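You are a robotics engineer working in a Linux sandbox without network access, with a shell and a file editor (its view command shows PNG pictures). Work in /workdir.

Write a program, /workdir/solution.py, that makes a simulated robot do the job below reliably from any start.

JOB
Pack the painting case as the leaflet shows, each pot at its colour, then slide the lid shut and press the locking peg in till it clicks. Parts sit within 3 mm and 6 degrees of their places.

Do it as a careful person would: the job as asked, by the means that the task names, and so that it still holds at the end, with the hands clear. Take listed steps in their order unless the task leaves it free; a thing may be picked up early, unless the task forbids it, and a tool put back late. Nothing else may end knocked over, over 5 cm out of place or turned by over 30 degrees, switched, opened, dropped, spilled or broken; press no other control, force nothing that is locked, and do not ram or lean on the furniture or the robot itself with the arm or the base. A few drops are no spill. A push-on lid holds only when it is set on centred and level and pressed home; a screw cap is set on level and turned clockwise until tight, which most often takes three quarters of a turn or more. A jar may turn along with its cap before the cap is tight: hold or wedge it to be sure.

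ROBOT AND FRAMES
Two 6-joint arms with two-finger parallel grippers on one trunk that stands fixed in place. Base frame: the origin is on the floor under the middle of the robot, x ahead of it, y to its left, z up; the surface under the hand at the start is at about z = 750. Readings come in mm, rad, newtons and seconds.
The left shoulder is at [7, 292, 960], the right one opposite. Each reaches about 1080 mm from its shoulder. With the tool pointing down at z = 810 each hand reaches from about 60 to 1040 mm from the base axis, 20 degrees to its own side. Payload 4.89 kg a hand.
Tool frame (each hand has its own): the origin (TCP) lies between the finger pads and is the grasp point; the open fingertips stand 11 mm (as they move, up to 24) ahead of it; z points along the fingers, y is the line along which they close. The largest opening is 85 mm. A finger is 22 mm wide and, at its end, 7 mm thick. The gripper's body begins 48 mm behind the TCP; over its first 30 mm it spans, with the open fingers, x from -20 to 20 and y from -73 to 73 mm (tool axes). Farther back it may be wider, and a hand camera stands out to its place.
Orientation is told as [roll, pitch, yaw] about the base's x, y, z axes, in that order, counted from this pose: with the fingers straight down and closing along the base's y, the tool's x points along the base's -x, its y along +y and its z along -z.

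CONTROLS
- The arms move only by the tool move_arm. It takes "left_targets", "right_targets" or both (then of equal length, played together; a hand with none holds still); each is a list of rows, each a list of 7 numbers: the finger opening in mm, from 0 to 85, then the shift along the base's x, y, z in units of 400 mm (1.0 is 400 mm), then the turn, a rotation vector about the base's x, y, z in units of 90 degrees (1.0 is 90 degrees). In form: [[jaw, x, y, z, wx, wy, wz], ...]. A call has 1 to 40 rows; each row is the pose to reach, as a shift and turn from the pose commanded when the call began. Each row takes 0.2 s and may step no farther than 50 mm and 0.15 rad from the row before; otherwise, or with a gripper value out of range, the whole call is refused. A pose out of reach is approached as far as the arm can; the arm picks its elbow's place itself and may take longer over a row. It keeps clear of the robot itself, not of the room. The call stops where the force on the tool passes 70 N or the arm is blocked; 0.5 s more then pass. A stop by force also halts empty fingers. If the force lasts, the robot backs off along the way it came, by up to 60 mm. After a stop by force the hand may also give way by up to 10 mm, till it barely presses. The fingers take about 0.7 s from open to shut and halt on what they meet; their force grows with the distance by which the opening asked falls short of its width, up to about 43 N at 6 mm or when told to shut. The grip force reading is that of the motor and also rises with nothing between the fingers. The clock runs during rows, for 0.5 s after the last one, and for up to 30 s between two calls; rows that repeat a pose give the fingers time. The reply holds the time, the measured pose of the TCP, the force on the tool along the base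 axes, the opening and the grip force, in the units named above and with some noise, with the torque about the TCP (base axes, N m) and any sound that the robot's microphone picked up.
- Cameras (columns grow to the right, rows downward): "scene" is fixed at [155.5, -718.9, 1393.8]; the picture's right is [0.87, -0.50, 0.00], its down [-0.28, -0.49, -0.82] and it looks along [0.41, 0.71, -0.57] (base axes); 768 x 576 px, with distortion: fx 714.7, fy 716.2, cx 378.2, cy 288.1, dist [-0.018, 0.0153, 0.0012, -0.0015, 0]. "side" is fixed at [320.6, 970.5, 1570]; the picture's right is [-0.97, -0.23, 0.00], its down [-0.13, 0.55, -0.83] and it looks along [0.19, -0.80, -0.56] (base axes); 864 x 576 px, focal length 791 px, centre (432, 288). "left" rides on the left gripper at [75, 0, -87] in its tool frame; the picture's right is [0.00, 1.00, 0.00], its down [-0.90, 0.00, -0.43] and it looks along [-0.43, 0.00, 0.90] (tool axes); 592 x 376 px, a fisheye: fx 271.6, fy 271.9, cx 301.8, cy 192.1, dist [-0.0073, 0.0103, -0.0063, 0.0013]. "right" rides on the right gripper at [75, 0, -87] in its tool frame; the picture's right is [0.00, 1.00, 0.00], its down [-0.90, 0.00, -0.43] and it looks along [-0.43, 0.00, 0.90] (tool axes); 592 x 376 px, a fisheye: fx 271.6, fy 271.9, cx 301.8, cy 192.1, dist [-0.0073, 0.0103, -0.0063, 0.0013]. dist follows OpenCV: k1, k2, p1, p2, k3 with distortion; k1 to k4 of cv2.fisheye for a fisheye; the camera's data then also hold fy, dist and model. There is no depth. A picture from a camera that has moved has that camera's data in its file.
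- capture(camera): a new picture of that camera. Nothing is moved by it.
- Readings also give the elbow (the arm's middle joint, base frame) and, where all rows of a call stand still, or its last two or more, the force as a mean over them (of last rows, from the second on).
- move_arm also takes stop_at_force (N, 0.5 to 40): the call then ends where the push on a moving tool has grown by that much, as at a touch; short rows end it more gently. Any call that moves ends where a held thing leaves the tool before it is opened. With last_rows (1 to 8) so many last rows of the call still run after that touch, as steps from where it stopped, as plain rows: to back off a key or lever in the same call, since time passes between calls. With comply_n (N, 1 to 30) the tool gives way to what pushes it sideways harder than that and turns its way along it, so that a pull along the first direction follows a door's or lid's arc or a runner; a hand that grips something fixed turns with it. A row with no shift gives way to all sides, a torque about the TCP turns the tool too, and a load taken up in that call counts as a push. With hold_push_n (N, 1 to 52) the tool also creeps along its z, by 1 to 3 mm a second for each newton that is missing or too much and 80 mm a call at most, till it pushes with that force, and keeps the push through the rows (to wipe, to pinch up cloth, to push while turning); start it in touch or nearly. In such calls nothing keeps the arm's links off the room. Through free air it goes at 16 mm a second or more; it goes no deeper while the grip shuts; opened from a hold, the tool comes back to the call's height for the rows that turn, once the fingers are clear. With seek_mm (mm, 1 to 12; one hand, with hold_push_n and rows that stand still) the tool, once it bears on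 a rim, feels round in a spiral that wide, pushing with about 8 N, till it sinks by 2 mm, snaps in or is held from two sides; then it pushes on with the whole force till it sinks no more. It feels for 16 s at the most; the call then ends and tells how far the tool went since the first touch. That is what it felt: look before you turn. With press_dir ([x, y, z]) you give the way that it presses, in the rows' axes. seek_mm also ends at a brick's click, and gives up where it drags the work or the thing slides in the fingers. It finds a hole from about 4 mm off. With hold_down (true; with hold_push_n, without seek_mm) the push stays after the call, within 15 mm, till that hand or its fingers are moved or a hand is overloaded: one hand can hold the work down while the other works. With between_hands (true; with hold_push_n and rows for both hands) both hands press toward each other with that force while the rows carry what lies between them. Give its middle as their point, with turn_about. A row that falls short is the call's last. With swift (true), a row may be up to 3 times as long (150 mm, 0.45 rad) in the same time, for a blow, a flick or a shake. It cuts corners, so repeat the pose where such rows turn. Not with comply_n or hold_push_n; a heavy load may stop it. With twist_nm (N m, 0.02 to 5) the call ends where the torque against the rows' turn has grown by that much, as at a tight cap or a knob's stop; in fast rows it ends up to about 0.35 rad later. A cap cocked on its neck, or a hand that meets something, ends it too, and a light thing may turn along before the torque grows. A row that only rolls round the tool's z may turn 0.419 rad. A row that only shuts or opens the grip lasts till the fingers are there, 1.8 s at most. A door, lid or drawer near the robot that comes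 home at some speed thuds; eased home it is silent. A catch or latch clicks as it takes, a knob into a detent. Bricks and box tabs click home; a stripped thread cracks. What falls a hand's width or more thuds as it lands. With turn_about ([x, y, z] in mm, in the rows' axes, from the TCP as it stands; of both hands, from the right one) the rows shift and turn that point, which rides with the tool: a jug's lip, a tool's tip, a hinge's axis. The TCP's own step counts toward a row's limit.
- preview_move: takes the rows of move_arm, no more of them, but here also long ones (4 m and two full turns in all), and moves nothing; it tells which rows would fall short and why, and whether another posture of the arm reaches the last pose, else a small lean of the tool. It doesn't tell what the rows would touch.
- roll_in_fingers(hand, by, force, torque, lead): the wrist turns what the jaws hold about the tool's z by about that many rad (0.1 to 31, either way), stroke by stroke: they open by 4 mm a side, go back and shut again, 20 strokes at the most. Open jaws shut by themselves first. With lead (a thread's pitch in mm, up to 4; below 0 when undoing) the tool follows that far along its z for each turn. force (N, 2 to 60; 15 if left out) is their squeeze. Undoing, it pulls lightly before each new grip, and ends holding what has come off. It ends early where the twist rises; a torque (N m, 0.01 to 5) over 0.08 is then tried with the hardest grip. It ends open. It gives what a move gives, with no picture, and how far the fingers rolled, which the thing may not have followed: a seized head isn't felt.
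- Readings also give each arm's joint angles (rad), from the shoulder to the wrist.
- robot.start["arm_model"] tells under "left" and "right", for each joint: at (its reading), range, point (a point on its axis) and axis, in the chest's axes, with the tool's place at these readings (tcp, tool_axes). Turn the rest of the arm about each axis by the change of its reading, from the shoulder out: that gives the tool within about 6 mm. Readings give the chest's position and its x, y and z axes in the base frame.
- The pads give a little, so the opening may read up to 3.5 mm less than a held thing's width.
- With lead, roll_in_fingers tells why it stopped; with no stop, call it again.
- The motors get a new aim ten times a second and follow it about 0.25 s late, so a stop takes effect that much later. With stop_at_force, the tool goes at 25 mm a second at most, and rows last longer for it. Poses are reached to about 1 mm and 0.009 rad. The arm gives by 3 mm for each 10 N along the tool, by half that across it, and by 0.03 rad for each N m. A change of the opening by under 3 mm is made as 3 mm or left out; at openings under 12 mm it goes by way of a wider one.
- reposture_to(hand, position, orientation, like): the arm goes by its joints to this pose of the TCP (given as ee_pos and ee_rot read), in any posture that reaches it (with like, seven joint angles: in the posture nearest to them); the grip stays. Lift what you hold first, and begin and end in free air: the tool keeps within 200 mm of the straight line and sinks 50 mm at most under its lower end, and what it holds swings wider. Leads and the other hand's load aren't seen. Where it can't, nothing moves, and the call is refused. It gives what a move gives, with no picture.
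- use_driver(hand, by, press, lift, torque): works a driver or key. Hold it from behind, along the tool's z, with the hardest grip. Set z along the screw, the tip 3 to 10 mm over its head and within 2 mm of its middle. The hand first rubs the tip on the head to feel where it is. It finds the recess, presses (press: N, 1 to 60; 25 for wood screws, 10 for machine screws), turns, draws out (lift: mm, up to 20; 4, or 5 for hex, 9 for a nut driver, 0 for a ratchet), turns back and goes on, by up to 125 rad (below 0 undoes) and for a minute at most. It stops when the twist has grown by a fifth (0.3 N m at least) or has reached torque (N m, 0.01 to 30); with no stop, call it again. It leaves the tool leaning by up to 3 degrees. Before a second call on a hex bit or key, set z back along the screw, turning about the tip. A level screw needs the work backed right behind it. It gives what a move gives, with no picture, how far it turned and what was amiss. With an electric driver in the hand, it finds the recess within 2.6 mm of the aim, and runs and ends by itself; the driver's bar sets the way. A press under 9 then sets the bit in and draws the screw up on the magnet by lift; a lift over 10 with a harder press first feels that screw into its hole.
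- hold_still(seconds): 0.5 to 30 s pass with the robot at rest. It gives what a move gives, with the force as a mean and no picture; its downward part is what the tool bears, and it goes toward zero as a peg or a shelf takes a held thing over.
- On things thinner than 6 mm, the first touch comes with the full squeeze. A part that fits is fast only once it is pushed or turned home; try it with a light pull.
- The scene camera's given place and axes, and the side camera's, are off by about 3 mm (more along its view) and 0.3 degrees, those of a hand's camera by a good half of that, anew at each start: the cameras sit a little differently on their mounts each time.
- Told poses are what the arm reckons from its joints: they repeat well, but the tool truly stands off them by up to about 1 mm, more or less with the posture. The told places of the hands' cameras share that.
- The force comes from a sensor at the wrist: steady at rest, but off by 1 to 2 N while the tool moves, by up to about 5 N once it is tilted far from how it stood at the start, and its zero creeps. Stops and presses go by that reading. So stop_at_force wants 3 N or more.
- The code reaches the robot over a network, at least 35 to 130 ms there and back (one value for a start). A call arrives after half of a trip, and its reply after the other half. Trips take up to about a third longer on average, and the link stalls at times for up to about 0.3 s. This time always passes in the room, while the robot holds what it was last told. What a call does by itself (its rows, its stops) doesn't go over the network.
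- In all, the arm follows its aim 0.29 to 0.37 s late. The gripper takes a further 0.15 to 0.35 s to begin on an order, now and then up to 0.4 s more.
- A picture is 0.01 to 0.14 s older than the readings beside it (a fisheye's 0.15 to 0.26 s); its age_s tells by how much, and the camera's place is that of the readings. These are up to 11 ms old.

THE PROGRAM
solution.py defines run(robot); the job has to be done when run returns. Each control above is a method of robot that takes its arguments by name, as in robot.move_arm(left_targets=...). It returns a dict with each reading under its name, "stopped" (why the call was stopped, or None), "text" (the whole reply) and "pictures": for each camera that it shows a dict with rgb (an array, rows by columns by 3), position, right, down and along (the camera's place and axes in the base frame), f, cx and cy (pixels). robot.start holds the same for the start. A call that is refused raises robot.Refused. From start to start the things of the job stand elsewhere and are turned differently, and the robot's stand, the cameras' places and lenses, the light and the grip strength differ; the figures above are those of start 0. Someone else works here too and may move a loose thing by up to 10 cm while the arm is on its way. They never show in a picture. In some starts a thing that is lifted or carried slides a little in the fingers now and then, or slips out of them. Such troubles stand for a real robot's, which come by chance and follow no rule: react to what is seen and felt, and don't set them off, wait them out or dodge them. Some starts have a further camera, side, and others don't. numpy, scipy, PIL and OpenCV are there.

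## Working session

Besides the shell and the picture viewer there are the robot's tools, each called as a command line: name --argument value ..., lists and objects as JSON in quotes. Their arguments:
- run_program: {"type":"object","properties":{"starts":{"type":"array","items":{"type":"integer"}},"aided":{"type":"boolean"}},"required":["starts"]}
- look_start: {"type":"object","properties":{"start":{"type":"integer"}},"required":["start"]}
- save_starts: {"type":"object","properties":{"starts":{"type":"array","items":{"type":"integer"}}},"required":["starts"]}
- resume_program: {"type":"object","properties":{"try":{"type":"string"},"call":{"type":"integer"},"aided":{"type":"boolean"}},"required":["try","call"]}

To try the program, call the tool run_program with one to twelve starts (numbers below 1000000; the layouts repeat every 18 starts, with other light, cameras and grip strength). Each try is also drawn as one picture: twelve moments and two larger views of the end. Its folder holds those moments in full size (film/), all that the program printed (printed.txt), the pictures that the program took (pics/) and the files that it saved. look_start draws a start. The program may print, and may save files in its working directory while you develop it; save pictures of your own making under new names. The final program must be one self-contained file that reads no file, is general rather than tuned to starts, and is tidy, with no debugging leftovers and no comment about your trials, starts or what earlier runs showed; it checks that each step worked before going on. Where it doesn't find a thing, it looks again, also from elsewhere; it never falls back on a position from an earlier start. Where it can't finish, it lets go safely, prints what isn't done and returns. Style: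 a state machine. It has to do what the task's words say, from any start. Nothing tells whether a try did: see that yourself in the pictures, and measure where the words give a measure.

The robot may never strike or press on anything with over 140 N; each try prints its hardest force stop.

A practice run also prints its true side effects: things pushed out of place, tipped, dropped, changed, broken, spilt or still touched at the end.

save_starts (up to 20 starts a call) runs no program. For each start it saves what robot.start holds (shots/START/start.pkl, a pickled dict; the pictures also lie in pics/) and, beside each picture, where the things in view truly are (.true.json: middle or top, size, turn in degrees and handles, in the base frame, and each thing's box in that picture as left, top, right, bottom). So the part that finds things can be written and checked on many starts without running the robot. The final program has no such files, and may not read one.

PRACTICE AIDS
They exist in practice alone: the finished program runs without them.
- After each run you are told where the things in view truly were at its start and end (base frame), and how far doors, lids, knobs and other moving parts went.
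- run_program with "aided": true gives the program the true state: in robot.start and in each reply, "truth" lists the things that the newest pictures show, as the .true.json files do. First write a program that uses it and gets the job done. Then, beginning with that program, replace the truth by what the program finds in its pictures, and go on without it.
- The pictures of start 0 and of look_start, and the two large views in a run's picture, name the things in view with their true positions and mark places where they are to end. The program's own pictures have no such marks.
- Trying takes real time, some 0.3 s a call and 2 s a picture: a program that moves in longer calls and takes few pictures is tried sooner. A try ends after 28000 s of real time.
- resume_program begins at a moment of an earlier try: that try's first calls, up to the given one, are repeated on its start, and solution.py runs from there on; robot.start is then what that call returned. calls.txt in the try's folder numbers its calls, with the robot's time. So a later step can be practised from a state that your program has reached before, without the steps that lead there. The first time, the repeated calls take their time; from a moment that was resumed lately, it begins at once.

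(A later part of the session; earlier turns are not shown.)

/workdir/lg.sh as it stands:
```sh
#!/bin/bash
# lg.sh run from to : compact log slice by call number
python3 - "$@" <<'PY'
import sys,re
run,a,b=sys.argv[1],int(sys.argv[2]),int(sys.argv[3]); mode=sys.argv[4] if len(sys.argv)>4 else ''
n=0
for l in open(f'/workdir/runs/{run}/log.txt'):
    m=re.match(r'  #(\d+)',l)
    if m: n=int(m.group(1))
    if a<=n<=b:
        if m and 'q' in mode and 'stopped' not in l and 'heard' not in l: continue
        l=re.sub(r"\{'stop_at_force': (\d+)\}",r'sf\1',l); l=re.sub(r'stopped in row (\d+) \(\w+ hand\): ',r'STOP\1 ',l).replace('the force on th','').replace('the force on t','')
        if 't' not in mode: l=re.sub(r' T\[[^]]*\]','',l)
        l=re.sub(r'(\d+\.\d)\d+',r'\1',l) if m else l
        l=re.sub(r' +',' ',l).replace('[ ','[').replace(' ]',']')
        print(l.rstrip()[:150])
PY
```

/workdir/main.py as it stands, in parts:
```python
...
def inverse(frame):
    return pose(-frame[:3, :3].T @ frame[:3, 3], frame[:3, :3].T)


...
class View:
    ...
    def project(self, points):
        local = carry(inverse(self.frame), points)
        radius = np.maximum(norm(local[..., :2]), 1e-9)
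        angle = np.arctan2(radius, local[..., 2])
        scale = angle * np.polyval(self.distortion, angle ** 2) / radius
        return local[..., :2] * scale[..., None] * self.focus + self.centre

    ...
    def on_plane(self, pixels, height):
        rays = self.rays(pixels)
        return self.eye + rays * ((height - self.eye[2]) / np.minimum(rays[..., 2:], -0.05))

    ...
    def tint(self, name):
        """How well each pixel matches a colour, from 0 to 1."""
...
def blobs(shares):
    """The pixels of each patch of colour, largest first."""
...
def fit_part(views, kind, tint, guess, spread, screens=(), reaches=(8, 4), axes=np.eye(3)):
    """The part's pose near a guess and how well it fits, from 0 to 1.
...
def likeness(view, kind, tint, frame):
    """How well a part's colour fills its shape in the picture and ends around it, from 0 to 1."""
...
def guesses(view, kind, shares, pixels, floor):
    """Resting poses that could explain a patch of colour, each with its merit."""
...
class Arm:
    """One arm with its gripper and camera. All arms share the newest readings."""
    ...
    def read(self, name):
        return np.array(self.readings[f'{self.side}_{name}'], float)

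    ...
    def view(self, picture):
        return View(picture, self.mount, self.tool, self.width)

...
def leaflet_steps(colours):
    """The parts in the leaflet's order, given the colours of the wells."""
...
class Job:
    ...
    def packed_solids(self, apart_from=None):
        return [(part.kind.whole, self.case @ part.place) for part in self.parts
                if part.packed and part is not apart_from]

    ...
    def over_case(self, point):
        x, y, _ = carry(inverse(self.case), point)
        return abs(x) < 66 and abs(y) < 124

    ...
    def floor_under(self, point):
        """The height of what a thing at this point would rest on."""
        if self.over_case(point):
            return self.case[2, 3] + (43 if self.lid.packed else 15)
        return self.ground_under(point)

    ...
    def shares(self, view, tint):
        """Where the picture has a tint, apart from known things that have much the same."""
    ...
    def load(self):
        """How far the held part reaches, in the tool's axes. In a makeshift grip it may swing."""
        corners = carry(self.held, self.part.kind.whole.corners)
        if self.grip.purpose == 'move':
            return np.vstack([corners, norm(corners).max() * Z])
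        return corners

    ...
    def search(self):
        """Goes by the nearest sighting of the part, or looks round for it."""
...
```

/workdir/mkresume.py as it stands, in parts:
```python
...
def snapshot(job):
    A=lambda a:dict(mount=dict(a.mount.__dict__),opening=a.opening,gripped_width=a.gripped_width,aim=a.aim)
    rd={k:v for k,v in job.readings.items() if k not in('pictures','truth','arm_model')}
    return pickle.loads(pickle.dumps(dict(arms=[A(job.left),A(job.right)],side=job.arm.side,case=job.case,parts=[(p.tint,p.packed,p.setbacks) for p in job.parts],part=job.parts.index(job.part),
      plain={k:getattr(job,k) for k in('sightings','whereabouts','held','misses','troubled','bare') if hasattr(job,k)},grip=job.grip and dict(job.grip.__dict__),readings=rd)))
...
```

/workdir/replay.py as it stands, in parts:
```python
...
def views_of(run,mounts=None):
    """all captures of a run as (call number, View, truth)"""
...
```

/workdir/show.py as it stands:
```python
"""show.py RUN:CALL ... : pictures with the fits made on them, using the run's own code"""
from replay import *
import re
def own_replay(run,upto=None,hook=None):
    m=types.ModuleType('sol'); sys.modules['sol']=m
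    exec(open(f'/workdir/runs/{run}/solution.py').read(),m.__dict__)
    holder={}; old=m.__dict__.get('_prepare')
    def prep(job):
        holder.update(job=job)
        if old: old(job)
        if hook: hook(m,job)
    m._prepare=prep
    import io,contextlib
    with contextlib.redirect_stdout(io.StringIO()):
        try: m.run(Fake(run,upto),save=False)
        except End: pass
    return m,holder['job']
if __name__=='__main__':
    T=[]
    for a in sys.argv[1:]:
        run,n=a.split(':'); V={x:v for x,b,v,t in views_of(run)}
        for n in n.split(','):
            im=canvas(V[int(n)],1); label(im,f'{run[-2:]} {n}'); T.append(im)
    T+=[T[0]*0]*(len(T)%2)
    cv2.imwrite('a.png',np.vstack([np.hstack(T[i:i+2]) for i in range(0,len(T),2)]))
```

run_program --starts '[59,60,61,62,63,64,65,66]'

```text
start 59: the program ran to its end; ended at 427 s after 236 calls; force stops 0; side effects: none; picture: runs/029_start59/film.png
truly, at the start (base frame, mm): notched rib middle [630.0, 175.0, 772.0], turned -90.0 degrees; notched rib middle [630.0, 225.0, 772.0], turned -90.0 degrees; blank candle middle [447.0, 229.0, 778.0], turned 0.0 degrees; blank candle middle [499.0, 229.0, 778.0], turned 0.0 degrees; kit brush middle [685.0, -264.0, 777.0], turned 180.0 degrees; red paint pot middle [501.0, -353.0, 774.0], turned -174.0 degrees; green paint pot middle [569.0, -174.0, 774.0], turned -109.0 degrees; blue paint pot middle [653.0, -304.0, 774.0], turned 175.0 degrees; yellow paint pot middle [491.0, -261.0, 774.0], turned -134.0 degrees; sliding lid middle [470.0, -33.0, 777.0], turned -90.0 degrees; locking peg middle [423.0, -212.0, 775.0], turned -151.0 degrees; painting case middle [615.0, -19.0, 783.0], turned -90.0 degrees; case kit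 board middle [570.0, -15.0, 764.0], turned -90.0 degrees; lantern hood middle [870.0, 200.0, 1435.0], turned -90.0 degrees
truly, at the end (base frame, mm): notched rib middle [615.0, -85.0, 777.0], turned -90.0 degrees; notched rib middle [615.0, -19.0, 777.0], turned -90.0 degrees; blank candle middle [581.0, -55.0, 784.0], turned -180.0 degrees; blank candle middle [650.0, -56.0, 784.0], turned 0.0 degrees; kit brush middle [615.0, -52.0, 785.0], turned -180.0 degrees; red paint pot middle [639.0, 79.0, 779.0], turned -174.0 degrees; green paint pot middle [639.0, 45.0, 779.0], turned -109.0 degrees; blue paint pot middle [591.0, 79.0, 779.0], turned 170.0 degrees; yellow paint pot middle [591.0, 45.0, 779.0], turned -133.0 degrees; sliding lid middle [614.0, -20.0, 808.0], turned -90.0 degrees; locking peg middle [615.0, -134.0, 802.0], turned 165.0 degrees; painting case middle [615.0, -17.0, 783.0], turned -90.0 degrees; case kit board middle [570.0, -14.0, 764.0], turned -90.0 degrees; tea towel middle [822.0, 600.0, 753.0], its own corners [[936.0, 767.0, 751.0], [931.0, 765.0, 753.0], [932.0, 758.0, 754.0], [932.0, 754.0, 756.0]], 26% lying open
59 blue pot: it is not where it was last seen
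236 The case is packed, shut and locked.
calls 236 cpu 29

start 60: the program ran to its end; ended at 476 s after 257 calls; force stops 0; side effects: none; picture: runs/029_start60/film.png
truly, at the start (base frame, mm): notched rib middle [530.0, 75.0, 772.0], turned -90.0 degrees; notched rib middle [530.0, 125.0, 772.0], turned -90.0 degrees; blank candle middle [347.0, 129.0, 778.0], turned 0.0 degrees; blank candle middle [399.0, 129.0, 778.0], turned 0.0 degrees; kit brush middle [586.0, -364.0, 777.0], turned -180.0 degrees; red paint pot middle [492.0, -371.0, 774.0], turned 4.0 degrees; green paint pot middle [524.0, -278.0, 774.0], turned -177.0 degrees; blue paint pot middle [552.0, -466.0, 774.0], turned 115.0 degrees; yellow paint pot middle [435.0, -322.0, 774.0], turned -22.0 degrees; sliding lid middle [370.0, -133.0, 777.0], turned -90.0 degrees; locking peg middle [327.0, -334.0, 775.0], turned 25.0 degrees; painting case middle [515.0, -119.0, 783.0], turned -90.0 degrees; case leaflet middle [787.0, -69.0, 883.0], turned -87.0 degrees; case kit board middle [470.0, -115.0, 764.0], turned -90.0 degrees
truly, at the end (base frame, mm): notched rib middle [515.0, -185.0, 777.0], turned -90.0 degrees; notched rib middle [515.0, -118.0, 777.0], turned -90.0 degrees; blank candle middle [481.0, -155.0, 784.0], turned -180.0 degrees; blank candle middle [550.0, -156.0, 784.0], turned 0.0 degrees; kit brush middle [515.0, -153.0, 785.0], turned 0.0 degrees; red paint pot middle [539.0, -21.0, 779.0], turned 4.0 degrees; green paint pot middle [539.0, -54.0, 779.0], turned -177.0 degrees; blue paint pot middle [491.0, -21.0, 779.0], turned 116.0 degrees; yellow paint pot middle [491.0, -55.0, 779.0], turned -12.0 degrees; sliding lid middle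 [515.0, -121.0, 808.0], turned -90.0 degrees; locking peg middle [515.0, -234.0, 802.0], turned 34.0 degrees; painting case middle [515.0, -116.0, 783.0], turned -90.0 degrees; case kit board middle [470.0, -113.0, 764.0], turned -90.0 degrees; tea towel middle [721.0, 500.0, 753.0], its own corners [[836.0, 667.0, 751.0], [831.0, 665.0, 753.0], [832.0, 659.0, 754.0], [832.0, 654.0, 756.0]], 26% lying open
60 rib: it slipped out of the fingers
118 yellow pot: it slipped out of the fingers
257 The case is packed, shut and locked.
calls 257 cpu 36

start 61: the program ran to its end; ended at 632 s after 322 calls; force stops 0; side effects: none; picture: runs/029_start61/film.png
truly, at the start (base frame, mm): notched rib middle [630.0, 275.0, 772.0], turned -90.0 degrees; notched rib middle [630.0, 325.0, 772.0], turned -90.0 degrees; blank candle middle [447.0, 329.0, 778.0], turned 0.0 degrees; blank candle middle [499.0, 329.0, 778.0], turned 0.0 degrees; kit brush middle [685.0, -164.0, 777.0], turned 180.0 degrees; red paint pot middle [567.0, -273.0, 774.0], turned 31.0 degrees; green paint pot middle [603.0, -82.0, 774.0], turned 117.0 degrees; blue paint pot middle [607.0, -196.0, 774.0], turned 42.0 degrees; yellow paint pot middle [528.0, -154.0, 774.0], turned 107.0 degrees; sliding lid middle [470.0, 67.0, 777.0], turned -90.0 degrees; locking peg middle [408.0, -163.0, 775.0], turned 27.0 degrees; lantern hood middle [870.0, 300.0, 1435.0], turned -90.0 degrees; painting case middle [615.0, 81.0, 783.0], turned -90.0 degrees; case leaflet middle [876.0, 25.0, 883.0], turned -97.0 degrees; case kit board middle [570.0, 85.0, 764.0], turned -90.0 degrees
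truly, at the end (base frame, mm): notched rib middle [614.0, 15.0, 777.0], turned -90.0 degrees; notched rib middle [614.0, 81.0, 777.0], turned -90.0 degrees; blank candle middle [579.0, 45.0, 784.0], turned -180.0 degrees; blank candle middle [649.0, 45.0, 784.0], turned 0.0 degrees; kit brush middle [614.0, 47.0, 785.0], turned -180.0 degrees; red paint pot middle [638.0, 179.0, 779.0], turned 31.0 degrees; green paint pot middle [638.0, 145.0, 779.0], turned 121.0 degrees; blue paint pot middle [590.0, 179.0, 779.0], turned 83.0 degrees; yellow paint pot middle [591.0, 146.0, 779.0], turned 103.0 degrees; sliding lid middle [614.0, 80.0, 808.0], turned -90.0 degrees; locking peg middle [614.0, -33.0, 802.0], turned 37.0 degrees; painting case middle [614.0, 84.0, 783.0], turned -90.0 degrees; case kit board middle [570.0, 87.0, 764.0], turned -90.0 degrees; tea towel middle [822.0, 700.0, 753.0], its own corners [[936.0, 867.0, 751.0], [931.0, 865.0, 753.0], [932.0, 858.0, 754.0], [932.0, 854.0, 756.0]], 26% lying open
59 blue pot: it is not where it was last seen
322 The case is packed, shut and locked.
calls 322 cpu 43

start 62: the program ran to its end; ended at 512 s after 255 calls; force stops 0; side effects: none; picture: runs/029_start62/film.png
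truly, at the start (base frame, mm): notched rib middle [530.0, 225.0, 772.0], turned -90.0 degrees; notched rib middle [530.0, 275.0, 772.0], turned -90.0 degrees; blank candle middle [347.0, 279.0, 778.0], turned 0.0 degrees; blank candle middle [399.0, 279.0, 778.0], turned 0.0 degrees; kit brush middle [585.0, -214.0, 777.0], turned 180.0 degrees; red paint pot middle [392.0, -212.0, 774.0], turned 134.0 degrees; green paint pot middle [501.0, -131.0, 774.0], turned -46.0 degrees; blue paint pot middle [528.0, -287.0, 774.0], turned 93.0 degrees; yellow paint pot middle [396.0, -134.0, 774.0], turned 80.0 degrees; sliding lid middle [370.0, 17.0, 777.0], turned -90.0 degrees; locking peg middle [295.0, -176.0, 766.0], turned 165.0 degrees; case leaflet middle [785.0, 97.0, 883.0], turned -88.0 degrees; painting case middle [515.0, 31.0, 783.0], turned -90.0 degrees; case kit board middle [470.0, 35.0, 764.0], turned -90.0 degrees
truly, at the end (base frame, mm): notched rib middle [515.0, -35.0, 777.0], turned -90.0 degrees; notched rib middle [515.0, 31.0, 777.0], turned -90.0 degrees; blank candle middle [481.0, -4.0, 784.0], turned -180.0 degrees; blank candle middle [550.0, -5.0, 784.0], turned 0.0 degrees; kit brush middle [515.0, -3.0, 785.0], turned 0.0 degrees; red paint pot middle [539.0, 130.0, 779.0], turned 83.0 degrees; green paint pot middle [539.0, 96.0, 779.0], turned -47.0 degrees; blue paint pot middle [491.0, 130.0, 779.0], turned 93.0 degrees; yellow paint pot middle [491.0, 96.0, 779.0], turned 80.0 degrees; sliding lid middle [514.0, 30.0, 808.0], turned -90.0 degrees; locking peg middle [515.0, -83.0, 802.0], turned 166.0 degrees; painting case middle [515.0, 34.0, 783.0], turned -90.0 degrees; case kit board middle [470.0, 37.0, 764.0], turned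 -90.0 degrees; tea towel middle [722.0, 650.0, 753.0], its own corners [[836.0, 817.0, 751.0], [831.0, 815.0, 753.0], [832.0, 808.0, 754.0], [832.0, 804.0, 756.0]], 26% lying open
255 The case is packed, shut and locked.
calls 255 cpu 34

start 63: the program ran to its end; ended at 138 s after 75 calls; force stops 0; side effects: none; picture: runs/029_start63/film.png
truly, at the start (base frame, mm): notched rib middle [680.0, 175.0, 772.0], turned -90.0 degrees; notched rib middle [680.0, 225.0, 772.0], turned -90.0 degrees; blank candle middle [497.0, 229.0, 778.0], turned 0.0 degrees; blank candle middle [549.0, 229.0, 778.0], turned 0.0 degrees; kit brush middle [735.0, -264.0, 777.0], turned 180.0 degrees; red paint pot middle [578.0, -362.0, 774.0], turned 25.0 degrees; green paint pot middle [690.0, -178.0, 774.0], turned 25.0 degrees; blue paint pot middle [665.0, -275.0, 774.0], turned -90.0 degrees; yellow paint pot middle [636.0, -198.0, 774.0], turned -153.0 degrees; sliding lid middle [520.0, -33.0, 777.0], turned -90.0 degrees; locking peg middle [456.0, -219.0, 775.0], turned -69.0 degrees; painting case middle [665.0, -19.0, 783.0], turned -90.0 degrees; case kit board middle [620.0, -15.0, 764.0], turned -90.0 degrees
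truly, at the end (base frame, mm): notched rib middle [666.0, -87.0, 777.0], turned -90.0 degrees; notched rib middle [693.0, 85.0, 793.0], turned 94.0 degrees; blank candle middle [497.0, 229.0, 778.0], turned 0.0 degrees; blank candle middle [549.0, 229.0, 778.0], turned 0.0 degrees; kit brush middle [735.0, -264.0, 777.0], turned 180.0 degrees; red paint pot middle [578.0, -362.0, 774.0], turned 25.0 degrees; green paint pot middle [690.0, -178.0, 774.0], turned 25.0 degrees; blue paint pot middle [665.0, -275.0, 774.0], turned -90.0 degrees; yellow paint pot middle [636.0, -198.0, 774.0], turned -153.0 degrees; sliding lid middle [520.0, -33.0, 777.0], turned -90.0 degrees; locking peg middle [456.0, -219.0, 775.0], turned -69.0 degrees; painting case middle [665.0, -19.0, 783.0], turned -90.0 degrees; case kit board middle [620.0, -15.0, 764.0], turned -90.0 degrees; tea towel middle [872.0, 600.0, 753.0], its own corners [[986.0, 767.0, 751.0], [981.0, 765.0, 753.0], [982.0, 758.0, 754.0], [982.0, 754.0, 756.0]], 26% lying open
72 Stopping: the rib was not found
75 Not in place: rib, blue pot, red pot, yellow pot, green pot, candle, candle, brush, lid, peg
calls 75 cpu 22

start 64: the program ran to its end; ended at 558 s after 300 calls; force stops 0; side effects: none; picture: runs/029_start64/film.png
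truly, at the start (base frame, mm): notched rib middle [580.0, 125.0, 772.0], turned -90.0 degrees; notched rib middle [580.0, 175.0, 772.0], turned -90.0 degrees; blank candle middle [397.0, 179.0, 778.0], turned 0.0 degrees; blank candle middle [449.0, 179.0, 778.0], turned 0.0 degrees; kit brush middle [636.0, -314.0, 777.0], turned -180.0 degrees; red paint pot middle [492.0, -302.0, 774.0], turned -77.0 degrees; green paint pot middle [558.0, -274.0, 774.0], turned 88.0 degrees; blue paint pot middle [555.0, -369.0, 774.0], turned 92.0 degrees; yellow paint pot middle [500.0, -255.0, 774.0], turned -90.0 degrees; sliding lid middle [420.0, -83.0, 777.0], turned -90.0 degrees; locking peg middle [352.0, -265.0, 775.0], turned -161.0 degrees; painting case middle [565.0, -69.0, 783.0], turned -90.0 degrees; case kit board middle [520.0, -65.0, 764.0], turned -90.0 degrees; case leaflet middle [813.0, -95.0, 883.0], turned -86.0 degrees
truly, at the end (base frame, mm): notched rib middle [565.0, -134.0, 777.0], turned -90.0 degrees; notched rib middle [565.0, -69.0, 777.0], turned -90.0 degrees; blank candle middle [529.0, -106.0, 784.0], turned 0.0 degrees; blank candle middle [600.0, -105.0, 784.0], turned 0.0 degrees; kit brush middle [565.0, -102.0, 785.0], turned -180.0 degrees; red paint pot middle [589.0, 29.0, 779.0], turned -77.0 degrees; green paint pot middle [589.0, -5.0, 779.0], turned 88.0 degrees; blue paint pot middle [540.0, 30.0, 779.0], turned 92.0 degrees; yellow paint pot middle [541.0, -5.0, 779.0], turned 105.0 degrees; sliding lid middle [565.0, -70.0, 808.0], turned -90.0 degrees; locking peg middle [565.0, -183.0, 802.0], turned 32.0 degrees; painting case middle [565.0, -67.0, 783.0], turned -90.0 degrees; case kit board middle [520.0, -63.0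, 764.0], turned -90.0 degrees; tea towel middle [771.0, 550.0, 753.0], its own corners [[885.0, 717.0, 751.0], [881.0, 715.0, 753.0], [882.0, 709.0, 754.0], [882.0, 704.0, 756.0]], 26% lying open
186 candle: the fingers met something on their way down
195 candle: the fingers met something on their way down
300 The case is packed, shut and locked.
calls 300 cpu 43

start 65: the program ran to its end; ended at 753 s after 372 calls; force stops 0; side effects: none; picture: runs/029_start65/film.png
truly, at the start (base frame, mm): notched rib middle [630.0, 175.0, 772.0], turned -90.0 degrees; notched rib middle [630.0, 225.0, 772.0], turned -90.0 degrees; blank candle middle [447.0, 229.0, 778.0], turned 0.0 degrees; blank candle middle [499.0, 229.0, 778.0], turned 0.0 degrees; kit brush middle [686.0, -264.0, 777.0], turned -180.0 degrees; red paint pot middle [505.0, -364.0, 774.0], turned -30.0 degrees; green paint pot middle [599.0, -219.0, 774.0], turned -166.0 degrees; blue paint pot middle [612.0, -334.0, 774.0], turned -105.0 degrees; yellow paint pot middle [497.0, -207.0, 774.0], turned 145.0 degrees; sliding lid middle [470.0, -33.0, 777.0], turned -90.0 degrees; locking peg middle [479.0, -253.0, 775.0], turned 8.0 degrees; painting case middle [615.0, -19.0, 783.0], turned -90.0 degrees; case kit board middle [570.0, -15.0, 764.0], turned -90.0 degrees; case leaflet middle [889.0, -85.0, 883.0], turned -81.0 degrees
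truly, at the end (base frame, mm): notched rib middle [615.0, -84.0, 777.0], turned -90.0 degrees; notched rib middle [615.0, -18.0, 777.0], turned -90.0 degrees; blank candle middle [580.0, -54.0, 784.0], turned 180.0 degrees; blank candle middle [650.0, -55.0, 784.0], turned 0.0 degrees; kit brush middle [615.0, -52.0, 785.0], turned 180.0 degrees; red paint pot middle [639.0, 80.0, 779.0], turned -55.0 degrees; green paint pot middle [639.0, 46.0, 779.0], turned -162.0 degrees; blue paint pot middle [591.0, 80.0, 779.0], turned -105.0 degrees; yellow paint pot middle [591.0, 46.0, 779.0], turned -126.0 degrees; sliding lid middle [614.0, -19.0, 808.0], turned -90.0 degrees; locking peg middle [615.0, -133.0, 802.0], turned 142.0 degrees; painting case middle [615.0, -16.0, 783.0], turned -90.0 degrees; case kit board middle [570.0, -13.0, 764.0], turned -90.0 degrees; tea towel middle [821.0, 600.0, 753.0], its own corners [[935.0, 767.0, 751.0], [931.0, 765.0, 753.0], [932.0, 759.0, 754.0], [932.0, 754.0, 756.0]], 26% lying open
107 red pot: it slipped out of the fingers
322 peg: the fingers met something on their way down
332 peg: the fingers met something on their way down
372 The case is packed, shut and locked.
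calls 372 cpu 49

start 66: the program ran to its end; ended at 629 s after 316 calls; force stops 0; side effects: none; picture: runs/029_start66/film.png
truly, at the start (base frame, mm): notched rib middle [630.0, 225.0, 772.0], turned -90.0 degrees; notched rib middle [630.0, 275.0, 772.0], turned -90.0 degrees; blank candle middle [447.0, 279.0, 778.0], turned 0.0 degrees; blank candle middle [499.0, 279.0, 778.0], turned 0.0 degrees; kit brush middle [685.0, -214.0, 777.0], turned 180.0 degrees; red paint pot middle [591.0, -303.0, 774.0], turned 139.0 degrees; green paint pot middle [642.0, -128.0, 774.0], turned 73.0 degrees; blue paint pot middle [723.0, -229.0, 774.0], turned 16.0 degrees; yellow paint pot middle [550.0, -155.0, 774.0], turned -90.0 degrees; sliding lid middle [470.0, 17.0, 777.0], turned -90.0 degrees; locking peg middle [470.0, -170.0, 777.0], turned -90.0 degrees; painting case middle [615.0, 31.0, 783.0], turned -90.0 degrees; case kit board middle [570.0, 35.0, 764.0], turned -90.0 degrees; case leaflet middle [891.0, -28.0, 883.0], turned -94.0 degrees
truly, at the end (base frame, mm): notched rib middle [615.0, -34.0, 777.0], turned -90.0 degrees; notched rib middle [615.0, 32.0, 777.0], turned -90.0 degrees; blank candle middle [581.0, -4.0, 784.0], turned -180.0 degrees; blank candle middle [651.0, -4.0, 784.0], turned -180.0 degrees; kit brush middle [615.0, -2.0, 785.0], turned -180.0 degrees; red paint pot middle [639.0, 130.0, 779.0], turned 140.0 degrees; green paint pot middle [639.0, 96.0, 779.0], turned 72.0 degrees; blue paint pot middle [591.0, 131.0, 779.0], turned 92.0 degrees; yellow paint pot middle [590.0, 96.0, 779.0], turned -103.0 degrees; sliding lid middle [615.0, 31.0, 808.0], turned -90.0 degrees; locking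 peg middle [615.0, -83.0, 802.0], turned 35.0 degrees; painting case middle [615.0, 34.0, 783.0], turned -90.0 degrees; case kit board middle [570.0, 38.0, 764.0], turned -90.0 degrees; tea towel middle [822.0, 650.0, 753.0], its own corners [[936.0, 817.0, 751.0], [931.0, 815.0, 753.0], [932.0, 808.0, 754.0], [932.0, 804.0, 756.0]], 26% lying open
66 rib: it slipped out of the fingers
108 blue pot: it is not where it was last seen
316 The case is packed, shut and locked.
calls 316 cpu 48
```

```bash
cd /workdir && grep -c INJECTED runs/029*/log.txt | tr '\n' ' '; ./lg.sh 029_start63 44 60 | grep -v "best [^b]\|best brass\|best blue"; python3 show.py 029_start63:$(grep -A12 INJECTED runs/029_start63/log.txt | grep -m1 capture | sed 's/.*#\([0-9]*\).*/\1/')
```

```text
runs/029_start59/log.txt:1 runs/029_start60/log.txt:2 runs/029_start61/log.txt:4 runs/029_start62/log.txt:2 runs/029_start63/log.txt:1 runs/029_start64/log.txt:4 runs/029_start65/log.txt:4 runs/029_start66/log.txt:4  #44 87.4 l1 p[16.1 243.5 31.6] r[0. 0.2 -0.1] F[0.4, 0.2, 0.5] w6.0
> lift rib
 #45 89.1 l5 p[15.8 243.3 87.2] r[0. 0.2 -0.1] F[0.4, 0.2, -0.4] w6.0
 #46 90.6 l4 p[19.2 144.7 87.8] r[0. 0.2 -0.1] F[0.5, 0.3, 0.1] w6.0
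 #47 92.3 l2 p[20.4 95.3 87.5] r[0. 0.2 -0.1] F[0.5, 0.2, 0.2] w16.0
 #48 93.6 l1 p[20.4 95.3 87.5] r[0. 0.2 -0.1] F[0.2, 0.6, 0.4] w0.0
!! INJECTED rib 8 19
> recover rib
 #49 94.9 l1 p[20.4 95.3 87.5] r[0. 0.2 -0.1] F[0.4, 0.3, 0.5] w22.0
 #50 97.0 l7 p[20.4 95.4 214.3] r[-0.1 -0.1 0.2] F[0.2, 0.4, 0.2] w85.2
 #51 capture left
 best brown 1 4 0.8 [0.57 102.15 34.66] z[-0.02 -0. 1.] x[-1. -0.07 -0.02]
> search rib
 #52 100.1 l7 p[-73.9 -1.2 214.] r[-0.1 -0.1 0.2] F[0.2, 0.2, 0.0] w85.2
 #53 capture left
 best brown 1 4 0.57 [-218.05 39.84 -2.68] z[0.16 -0.03 0.99] x[0.02 1. 0.02]
 best brown 1 4 0.47 [-9.91 100.66 31.4] z[-0.02 0.03 1.] x[-0.99 -0.11 -0.02]
 best brown 1 4 0.4 [-238.64 -241.63 6.13] z[0.01 0.01 1.] x[-0.05 -1. 0.01]
 #54 104.6 l10 p[30.2 239.7 213.8] r[-0.1 -0.1 0.2] F[0.3, -0.4, -0.1] w85.2
 #55 capture left
 best brown 1 4 0.55 [29.23 103.72 37.95] z[-0.1 -0.01 1.] x[1. 0.01 0.1]
 #56 107.5 l7 p[-75. 219.3 214.] r[-0.1 -0.1 0.2] F[0.1, 0.1, 0.3] w85.2
 #57 capture left
 best brown 1 4 0.44 [-217.1 64.65 -0.38] z[-0.06 -0.05 1.] x[-0.05 1. 0.05]
 best brown 1 4 0.69 [33.96 98.43 22.04] z[-0.01 -0.04 1.] x[1. -0.01 0.01]
 #58 111.3 l10 p[-169.2 -0.9 213.9] r[-0.1 -0.1 0.2] F[0.3, 0.3, -0.2] w85.2
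 #59 capture left
 best brown 1 4 0.78 [-219.02 67.08 12.88] z[-0.07 0.01 1.] x[0. 1. -0.01]
 best brown 1 1 0.4 [-23.47 101.19 23.78] z[-0.02 0.02 -1.] x[-1. -0.04 0.02]
 best brown 1 4 0.48 [-240.56 -204.38 7.06] z[-0. -0. 1.] x[-0.01 -1. -0.]
 #60 115.5 l9 p[-170.2 218.2 213.8] r[-0.1 -0.1 0.2] F[0.1, -1.0, -0.1] w85.2
```

View /workdir/a.png

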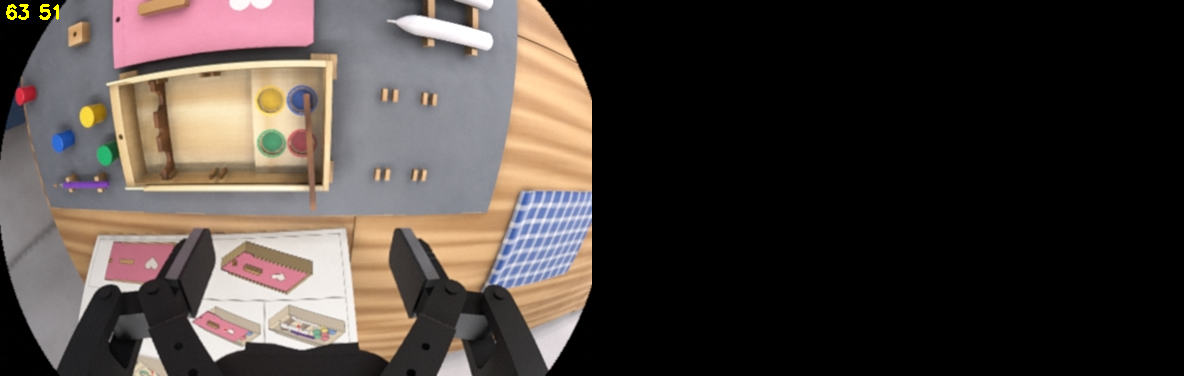

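```bash
cd /workdir && cat > crop.py <<'E'
"""crop.py RUN x y z half calls : zoomed crops round a point given relative to the case centre cx,cy"""
from replay import *
run=sys.argv[1]; p=np.array(eval(sys.argv[2]),float); half=int(sys.argv[3]); V={x:v for x,b,v,t in views_of(run)}; T=[]
for n in sys.argv[4].split(','):
    v=V[int(n)]; c=v.project(p); im=cv2.getRectSubPix(v.rgb.astype(np.uint8),(2*half,2*half),tuple(map(float,c)))
    T.append(cv2.resize(im[...,::-1],(360,360),interpolation=cv2.INTER_CUBIC))
cv2.imwrite('a.png',np.hstack(T))
E
python3 crop.py 029_start63 693,85,793 70 51,53,55,57
```

```text
(no output)
```

View /workdir/a.png

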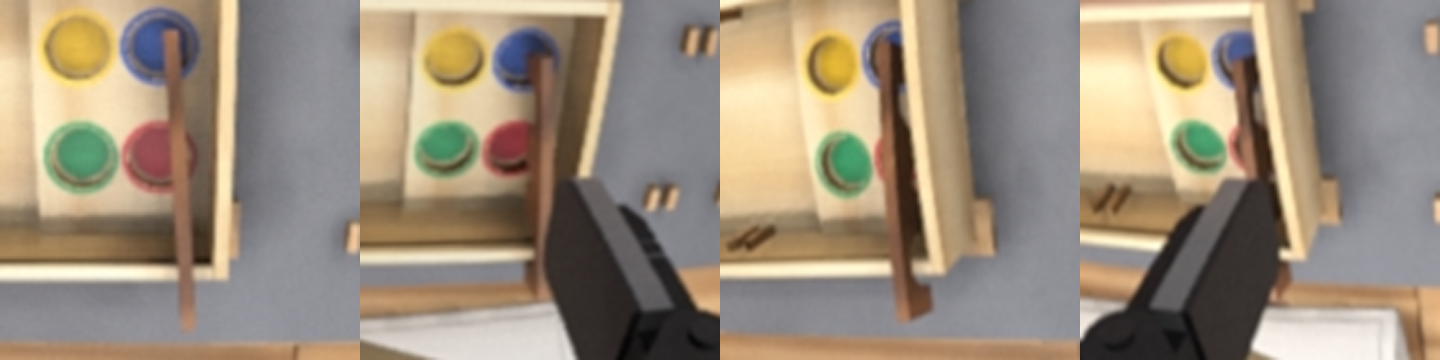

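```bash
cd /workdir && cat > tj.py <<'E'
"""helper: the job (current code) in the state of a recorded run just before a capture"""
from show import *
import mkresume, dev, main as M
def job_at(run,n):
    m,old=own_replay(run,n-1); s=mkresume.snapshot(old)
    job=M.Job(types.SimpleNamespace(start=s['readings'])); job.case=s['case']; job.parts=M.leaflet_steps([t for t,_,_ in s['parts'][2:6]]); job.part=job.parts[s['part']]
    for p,(t,packed,sb) in zip(job.parts,s['parts']): p.packed,p.setbacks=packed,sb
    for a,d in zip((job.left,job.right),s['arms']): a.mount.__dict__.update(d.pop('mount')); a.__dict__.update(d)
    job.arm=getattr(job,s['side']); job.__dict__.update(s['plain']); return job
def view_at(job,run,n):
    start,calls=pickle.load(open(f'/workdir/runs/{run}/rec.pkl','rb')); rd=dict(start)
    for nm,k,r in calls[:n-1]:
        if not isinstance(r,str) and nm!='capture': rd.update(r)
    _,k,r=calls[n-1]; a=M.Arm(None,k['camera'],rd); a.mount=getattr(job,k['camera']).mount
    return a.view(r['pictures'][k['camera']])
def rel(job,f): f=M.inverse(job.case)@f; return f'{f[:3,3].round(0)} z{f[:3,2].round(2)} x{f[:3,0].round(2)}'
E
cat > t19.py <<'E'
from tj import *
run='029_start63'; job=job_at(run,51)
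for n in (51,55):
    v=view_at(job,run,n); sh=job.shares(v,'brown'); screens=[(M.CASE,job.case),*job.packed_solids()]
    cv2.imwrite(f'b{n}.png',np.hstack([v.tint('brown'),sh])*255)
    for px in list(M.blobs(sh))[:10]:
        mid=v.on_plane(px,job.case[2,3]+10).mean(0)
        if not job.over_case(mid): continue
        print(n,'blob',len(px),(mid-job.case[:3,3]).round())
        for merit,f in M.guesses(v,M.RIB,sh,px,job.floor_under(mid)):
            g,q=M.fit_part([v],M.RIB,'brown',f,(20,20,6,2,2,15),screens)
            print('  %.2f'%merit,rel(job,f)[:18],'->','%.2f'%q,'like %.2f'%M.likeness(v,M.RIB,'brown',g),rel(job,g))
cv2.imwrite('a.png',np.vstack([cv2.imread('b51.png'),cv2.imread('b55.png')]))
E
python3 t19.py
```

```text
51 blob 738 [ 20. 103.  10.]
  0.42 [  2. 103.  28.] z -> 0.80 like 0.22 [  1. 102.  35.] z[-0.02 -0.    1.  ] x[-1.   -0.07 -0.02]
  0.42 [ -2. 103.  28.] z -> 0.75 like 0.14 [  8. 103.  24.] z[-0. -0.  1.] x[1.   0.07 0.  ]
  0.43 [  2. 103.  28.] z -> 0.80 like 0.18 [  3. 102.  26.] z[ 0.  0. -1.] x[-1.   -0.07 -0.  ]
  0.41 [ -4. 103.  28.] z -> 0.80 like 0.17 [  1. 102.  35.] z[ 0.02  0.   -1.  ] x[1.   0.07 0.02]
  0.27 [  7. 113.  18.] z -> 0.58 like 0.42 [  7. 113.  16.] z[-0.06  1.   -0.  ] x[-1.   -0.06  0.  ]
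  0.24 [30. 96. 18.] z[-0 -> 0.56 like 0.52 [25. 95. 18.] z[ 0.07 -1.   -0.01] x[1.   0.07 0.01]
55 blob 680 [14. 90. 10.]
  0.48 [33. 95. 28.] z[ 0 -> 0.48 like 0.79 [ 29. 101.  36.] z[-0.04  0.1   0.99] x[-1.   -0.02 -0.04]
  0.49 [29. 95. 28.] z[ 0 -> 0.55 like 0.65 [ 29. 104.  38.] z[-0.1  -0.01  1.  ] x[1.   0.01 0.1 ]
  0.40 [ 27. 101.  28.] z -> 0.63 like 0.93 [ 29. 105.  36.] z[ 0.08  0.01 -1.  ] x[-1.    0.04 -0.07]
  0.41 [ 29. 101.  28.] z -> 0.63 like 0.93 [ 29. 105.  37.] z[ 0.06  0.01 -1.  ] x[ 1.   -0.05  0.06]
  0.33 [ 29. 100.  18.] z -> 0.47 like 0.73 [ 28. 110.  40.] z[ 0.03  1.   -0.  ] x[-1.    0.03 -0.05]
  0.39 [29. 86. 18.] z[-0 -> 0.42 like 0.67 [31. 95. 33.] z[-0.01 -1.   -0.01] x[ 1.   -0.01  0.01][ WARN:0@8.441] global loadsave.cpp:1063 imwrite_ Unsupported depth image for selected encoder is fallbacked to CV_8U.
```

View /workdir/a.png

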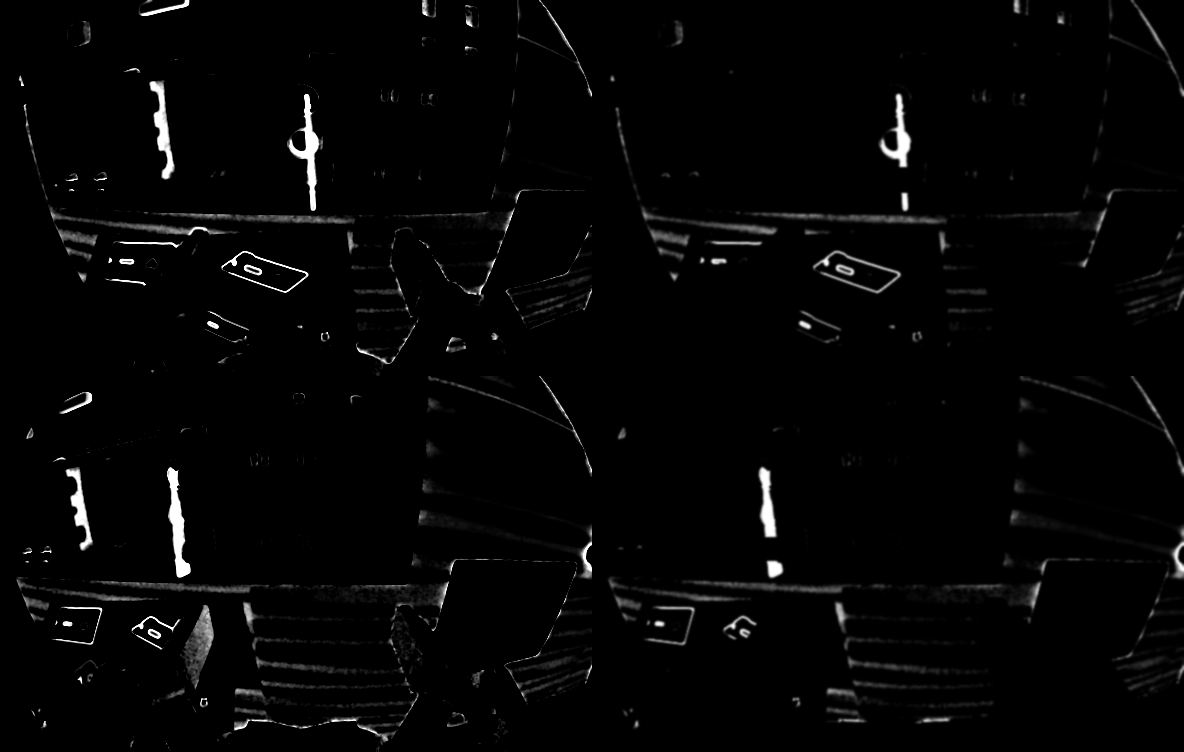

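```bash
cd /workdir && cat > drops.py <<'E'
"""for each drop in the runs: how many surveys till it was sighted, first measured pose, number of setbacks till packed"""
import glob,re,sys
for f in sorted(sum([glob.glob(f'runs/{a}*/log.txt') for a in sys.argv[1:]],[])):
    L=open(f).read().split('\n'); run=f.split('/')[1]
    for i,l in enumerate(L):
        if 'INJECTED' in l or 'slipped' in l:
            caps=[];j=i+1
            while j<len(L) and not L[j].startswith('> locate'):
                m=re.match(r'  #(\d+) capture',L[j]); caps+=[m[1]] if m else []; j+=1
            k=j;best=''
            while k<len(L) and not L[k].startswith(('> grasp','> recover')):
                if 'best' in L[k]: best=L[k]
                k+=1
            seq=[]
            while k<len(L) and not L[k].startswith('> note_packed') and 'INJECTED' not in L[k] and 'slipped' not in L[k]:
                if L[k].startswith('!!'): seq.append(L[k].split(': ')[-1][:22])
                if L[k].startswith(('> set_down','> drag','> withdraw')): seq.append(L[k].split()[1])
                k+=1
            m=re.search(r'best \w+ (\d) \d+ ([\d.]+) \[(.*?)\] z\[(.*?)\] x\[(.*?)\]',best)
            name=re.sub(r'!! |INJECTED |: it.*| \d+ \d+','',l)
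            print(run[:3]+run[9:],name,'real' if 'slipped' in l else '',f'#{caps[0] if caps else ""}x{len(caps)}',m and (m[2],[round(float(v)) for v in m[3].split()],'zz',m[4].split()[2],'xz',m[5].split()[2]),seq or '')
E
python3 drops.py 019 024 029 | sed "s/'//g"
```

```text
01945 green pot  #113x1 (0.6, [13, -24, 18], zz, 0.11, xz, -0.99) [the fingers met someth, the fingers met someth, the fingers met someth, the fingers met someth, the fingers met someth, the fingers met someth, the fingers met someth, the fingers met someth, the green pot could no, green pot, candle, can]
01946 red pot  #83x1 (0.77, [-32, -139, 14], zz, 1., xz, -0.) 
01946 candle  #145x1 (0.87, [-18, 72, 51], zz, 0.16, xz, -0.87) 
01946 brush  #191x1 (0.77, [9, -59, 39], zz, -0.07, xz, -1.) 
01946 lid  #221x1 (0.79, [0, -246, 14], zz, 0.99, xz, 0.15) 
01947 red pot  #83x1 (0.82, [41, -37, 19], zz, 0.03, xz, -1.) [the fingers met someth, the fingers met someth, the fingers met someth, the fingers met someth, the fingers met someth, the fingers met someth, the fingers met someth, the fingers met someth, the red pot could not , red pot, yellow pot, g]
01948 rib  #35x1 (0.89, [18, -44, 43], zz, 0.91, xz, -0.42) 
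01948 yellow pot  #111x1 (0.76, [-62, -168, 15], zz, 1., xz, 0.) 
01948 candle  #171x1 (0.88, [-193, 46, 23], zz, -0.01, xz, -0.97) 
01948 brush  #201x1 (0.79, [17, -76, 37], zz, -0.18, xz, -0.93) [the fingers met someth, the fingers met someth, the fingers met someth, the fingers met someth, the fingers met someth, the fingers met someth, the fingers met someth, the fingers met someth, the brush could not be, brush, lid, peg]
01949 rib  #35x2 (0.88, [16, -26, 41], zz, 0.9, xz, 0.43) 
01949 blue pot real #87x1 (0.84, [-32, -259, 15], zz, 1., xz, -0.) 
01949 green pot  #145x1 (0.82, [24, -40, 21], zz, 1., xz, 0.02) 
01949 candle  #196x1 (0.88, [-35, -3, 31], zz, -0.11, xz, -0.96) [the fingers met someth, the fingers met someth, the fingers met someth, the fingers met someth, the fingers met someth, the fingers met someth, the fingers met someth, the fingers met someth, the candle could not b, candle, brush, lid, pe]
01950 rib  #35x1 (0.83, [16, 29, 42], zz, 0.9, xz, 0.43) 
01950 yellow pot  #111x1 (0.78, [-127, -174, 15], zz, 1., xz, -0.01) 
01950 candle  #155x1 (0.83, [-24, 83, 54], zz, 0.16, xz, -0.99) 
01950 candle  #184x1 (0.9, [-153, 210, 21], zz, 0.29, xz, -0.91) 
01950 brush  #214x1 (0.72, [35, -172, 6], zz, 0.03, xz, -0.99) 
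01950 lid  #246x1 (0.82, [-133, -31, 11], zz, 1., xz, -0.01) 
02451 blue pot  #68x1 (0.83, [-107, -150, 16], zz, -1., xz, 0.) [set_down, set_down]
02451 green pot  #157x1 (0.85, [3, -154, 13], zz, 0.03, xz, -1.) [set_down]
02451 brush  #234x1 (0.72, [16, -71, 39], zz, -0.43, xz, -0.88) [set_down]
02452 rib  #35x1 (0.8, [16, 244, 13], zz, 1., xz, -0.01) 
02452 candle  #189x1 (0.94, [-36, -3, 26], zz, 0.1, xz, -0.99) [set_down, the hand could not get, the fingers did not cl]
02452 brush real #286x1 (0.85, [0, 94, 19], zz, -0.01, xz, -0.99) [the fingers did not cl, the fingers did not cl, the fingers did not cl, the fingers did not cl, the brush could not be, brush, lid, peg]
02453 rib  #51x1 (0.87, [17, 214, 12], zz, 1., xz, -0.) 
02453 blue pot  #81x1 (0.75, [-24, -24, 20], zz, 0.99, xz, -0.04) 
02453 lid  #205x1 (0.77, [-108, -100, 37], zz, 0.95, xz, 0.3) 
02454 yellow pot  #98x1 (0.76, [-40, -87, 21], zz, 1., xz, -0.03) [the fingers met someth, the fingers met someth, the fingers met someth, the fingers met someth, the fingers met someth, the fingers met someth, the fingers met someth, the fingers met someth, the yellow pot could n, yellow pot, green pot,]
02456 rib real #48x1 (0.8, [16, 228, 9], zz, -0.39, xz, -0.01) [set_down]
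02456 rib real #61x1 (0.78, [16, 226, 12], zz, 1., xz, 0.) [it does not sit in its, the fingers did not cl, the fingers did not cl, the fingers did not cl, withdraw, it does not sit in its, the fingers did not cl, the fingers did not cl, the rib could not be p, rib, blue pot, red pot]
02457 brush  #162x1 (0.81, [-1, -27, 26], zz, -0., xz, -1.) 
02457 lid  #192x1 (0.24, [-59, -152, 38], zz, 0.95, xz, -0.01) 
02457 peg real #250x1 (0.73, [-81, -235, 9], zz, -0.12, xz, -0.99) [set_down]
02458 rib  #54x1 (0.79, [16, 32, 43], zz, 0.91, xz, -0.42) 
02458 candle  #166x1 (0.93, [-135, 177, 16], zz, 0.19, xz, -0.98) 
02458 brush  #196x1 (0.82, [0, -23, 26], zz, -0., xz, -1.) 
02959 peg  #205x3 (0.84, [-12, -106, 51], zz, -0., xz, -1.) 
02960 rib  #35x1 (0.86, [15, 163, 13], zz, 1., xz, 0.) 
02960 rib real #63x1 (0.81, [16, 244, 13], zz, 1., xz, -0.01) 
02960 yellow pot real #121x1 (0.78, [-76, -191, 14], zz, 1., xz, -0.01) 
02960 brush  #199x1 (0.81, [50, -184, 23], zz, 0.32, xz, -0.93) 
02961 blue pot  #74x1 (0.73, [-19, 100, 23], zz, 0.56, xz, -0.67) [set_down, set_down]
02961 green pot  #167x1 (0.87, [0, -121, 55], zz, 1., xz, 0.) 
02961 candle  #213x1 (0.71, [-34, 9, 26], zz, -0.05, xz, -1.) [set_down]
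02961 peg  #303x1 (0.74, [-205, -244, 16], zz, 1., xz, 0.) 
02962 red pot  #83x1 (0.84, [-19, 22, 18], zz, 0.01, xz, -0.99) [set_down, set_down]
02962 brush  #210x1 (0.84, [0, -36, 27], zz, -0.01, xz, -0.98) 
02963 rib  #51x11 None 
02964 rib  #51x4 (0.85, [-1, -2, 18], zz, 1., xz, -0.01) 
02964 yellow pot  #105x1 (0.85, [-64, -168, 14], zz, 0.01, xz, -1.) [set_down]
02964 candle  #179x1 (0.88, [-167, 220, 17], zz, 0.1, xz, -0.99) [the fingers met someth, the fingers met someth]
02964 peg  #263x1 (0.84, [-51, -201, 15], zz, -1., xz, 0.) [set_down]
02965 rib  #34x1 (0.8, [13, 195, 13], zz, 1., xz, -0.) 
02965 red pot  #95x1 (0.83, [22, -37, 19], zz, 0.06, xz, -0.99) [set_down]
02965 red pot real #110x1 (0.86, [-41, -168, 14], zz, 0.05, xz, -1.) [set_down, set_down]
02965 yellow pot  #168x1 (0.87, [-23, -44, 19], zz, 0.01, xz, -0.99) [set_down, set_down]
02965 peg  #315x1 (0.84, [-102, -214, 16], zz, -1., xz, -0.) [the fingers met someth, the fingers met someth, set_down]
02966 rib  #35x1 (0.83, [16, -29, 44], zz, 0.91, xz, 0.42) 
02966 rib real #69x1 (0.76, [19, 26, 31], zz, 0.04, xz, 0.41) [set_down]
02966 candle  #185x1 (0.87, [36, -38, 24], zz, -0.02, xz, -1.) 
02966 lid  #238x1 (0.81, [-137, -68, 12], zz, 1., xz, -0.01) 
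02966 peg  #271x4 (0.69, [18, -188, 6], zz, -0.06, xz, -0.99) [set_down]
```

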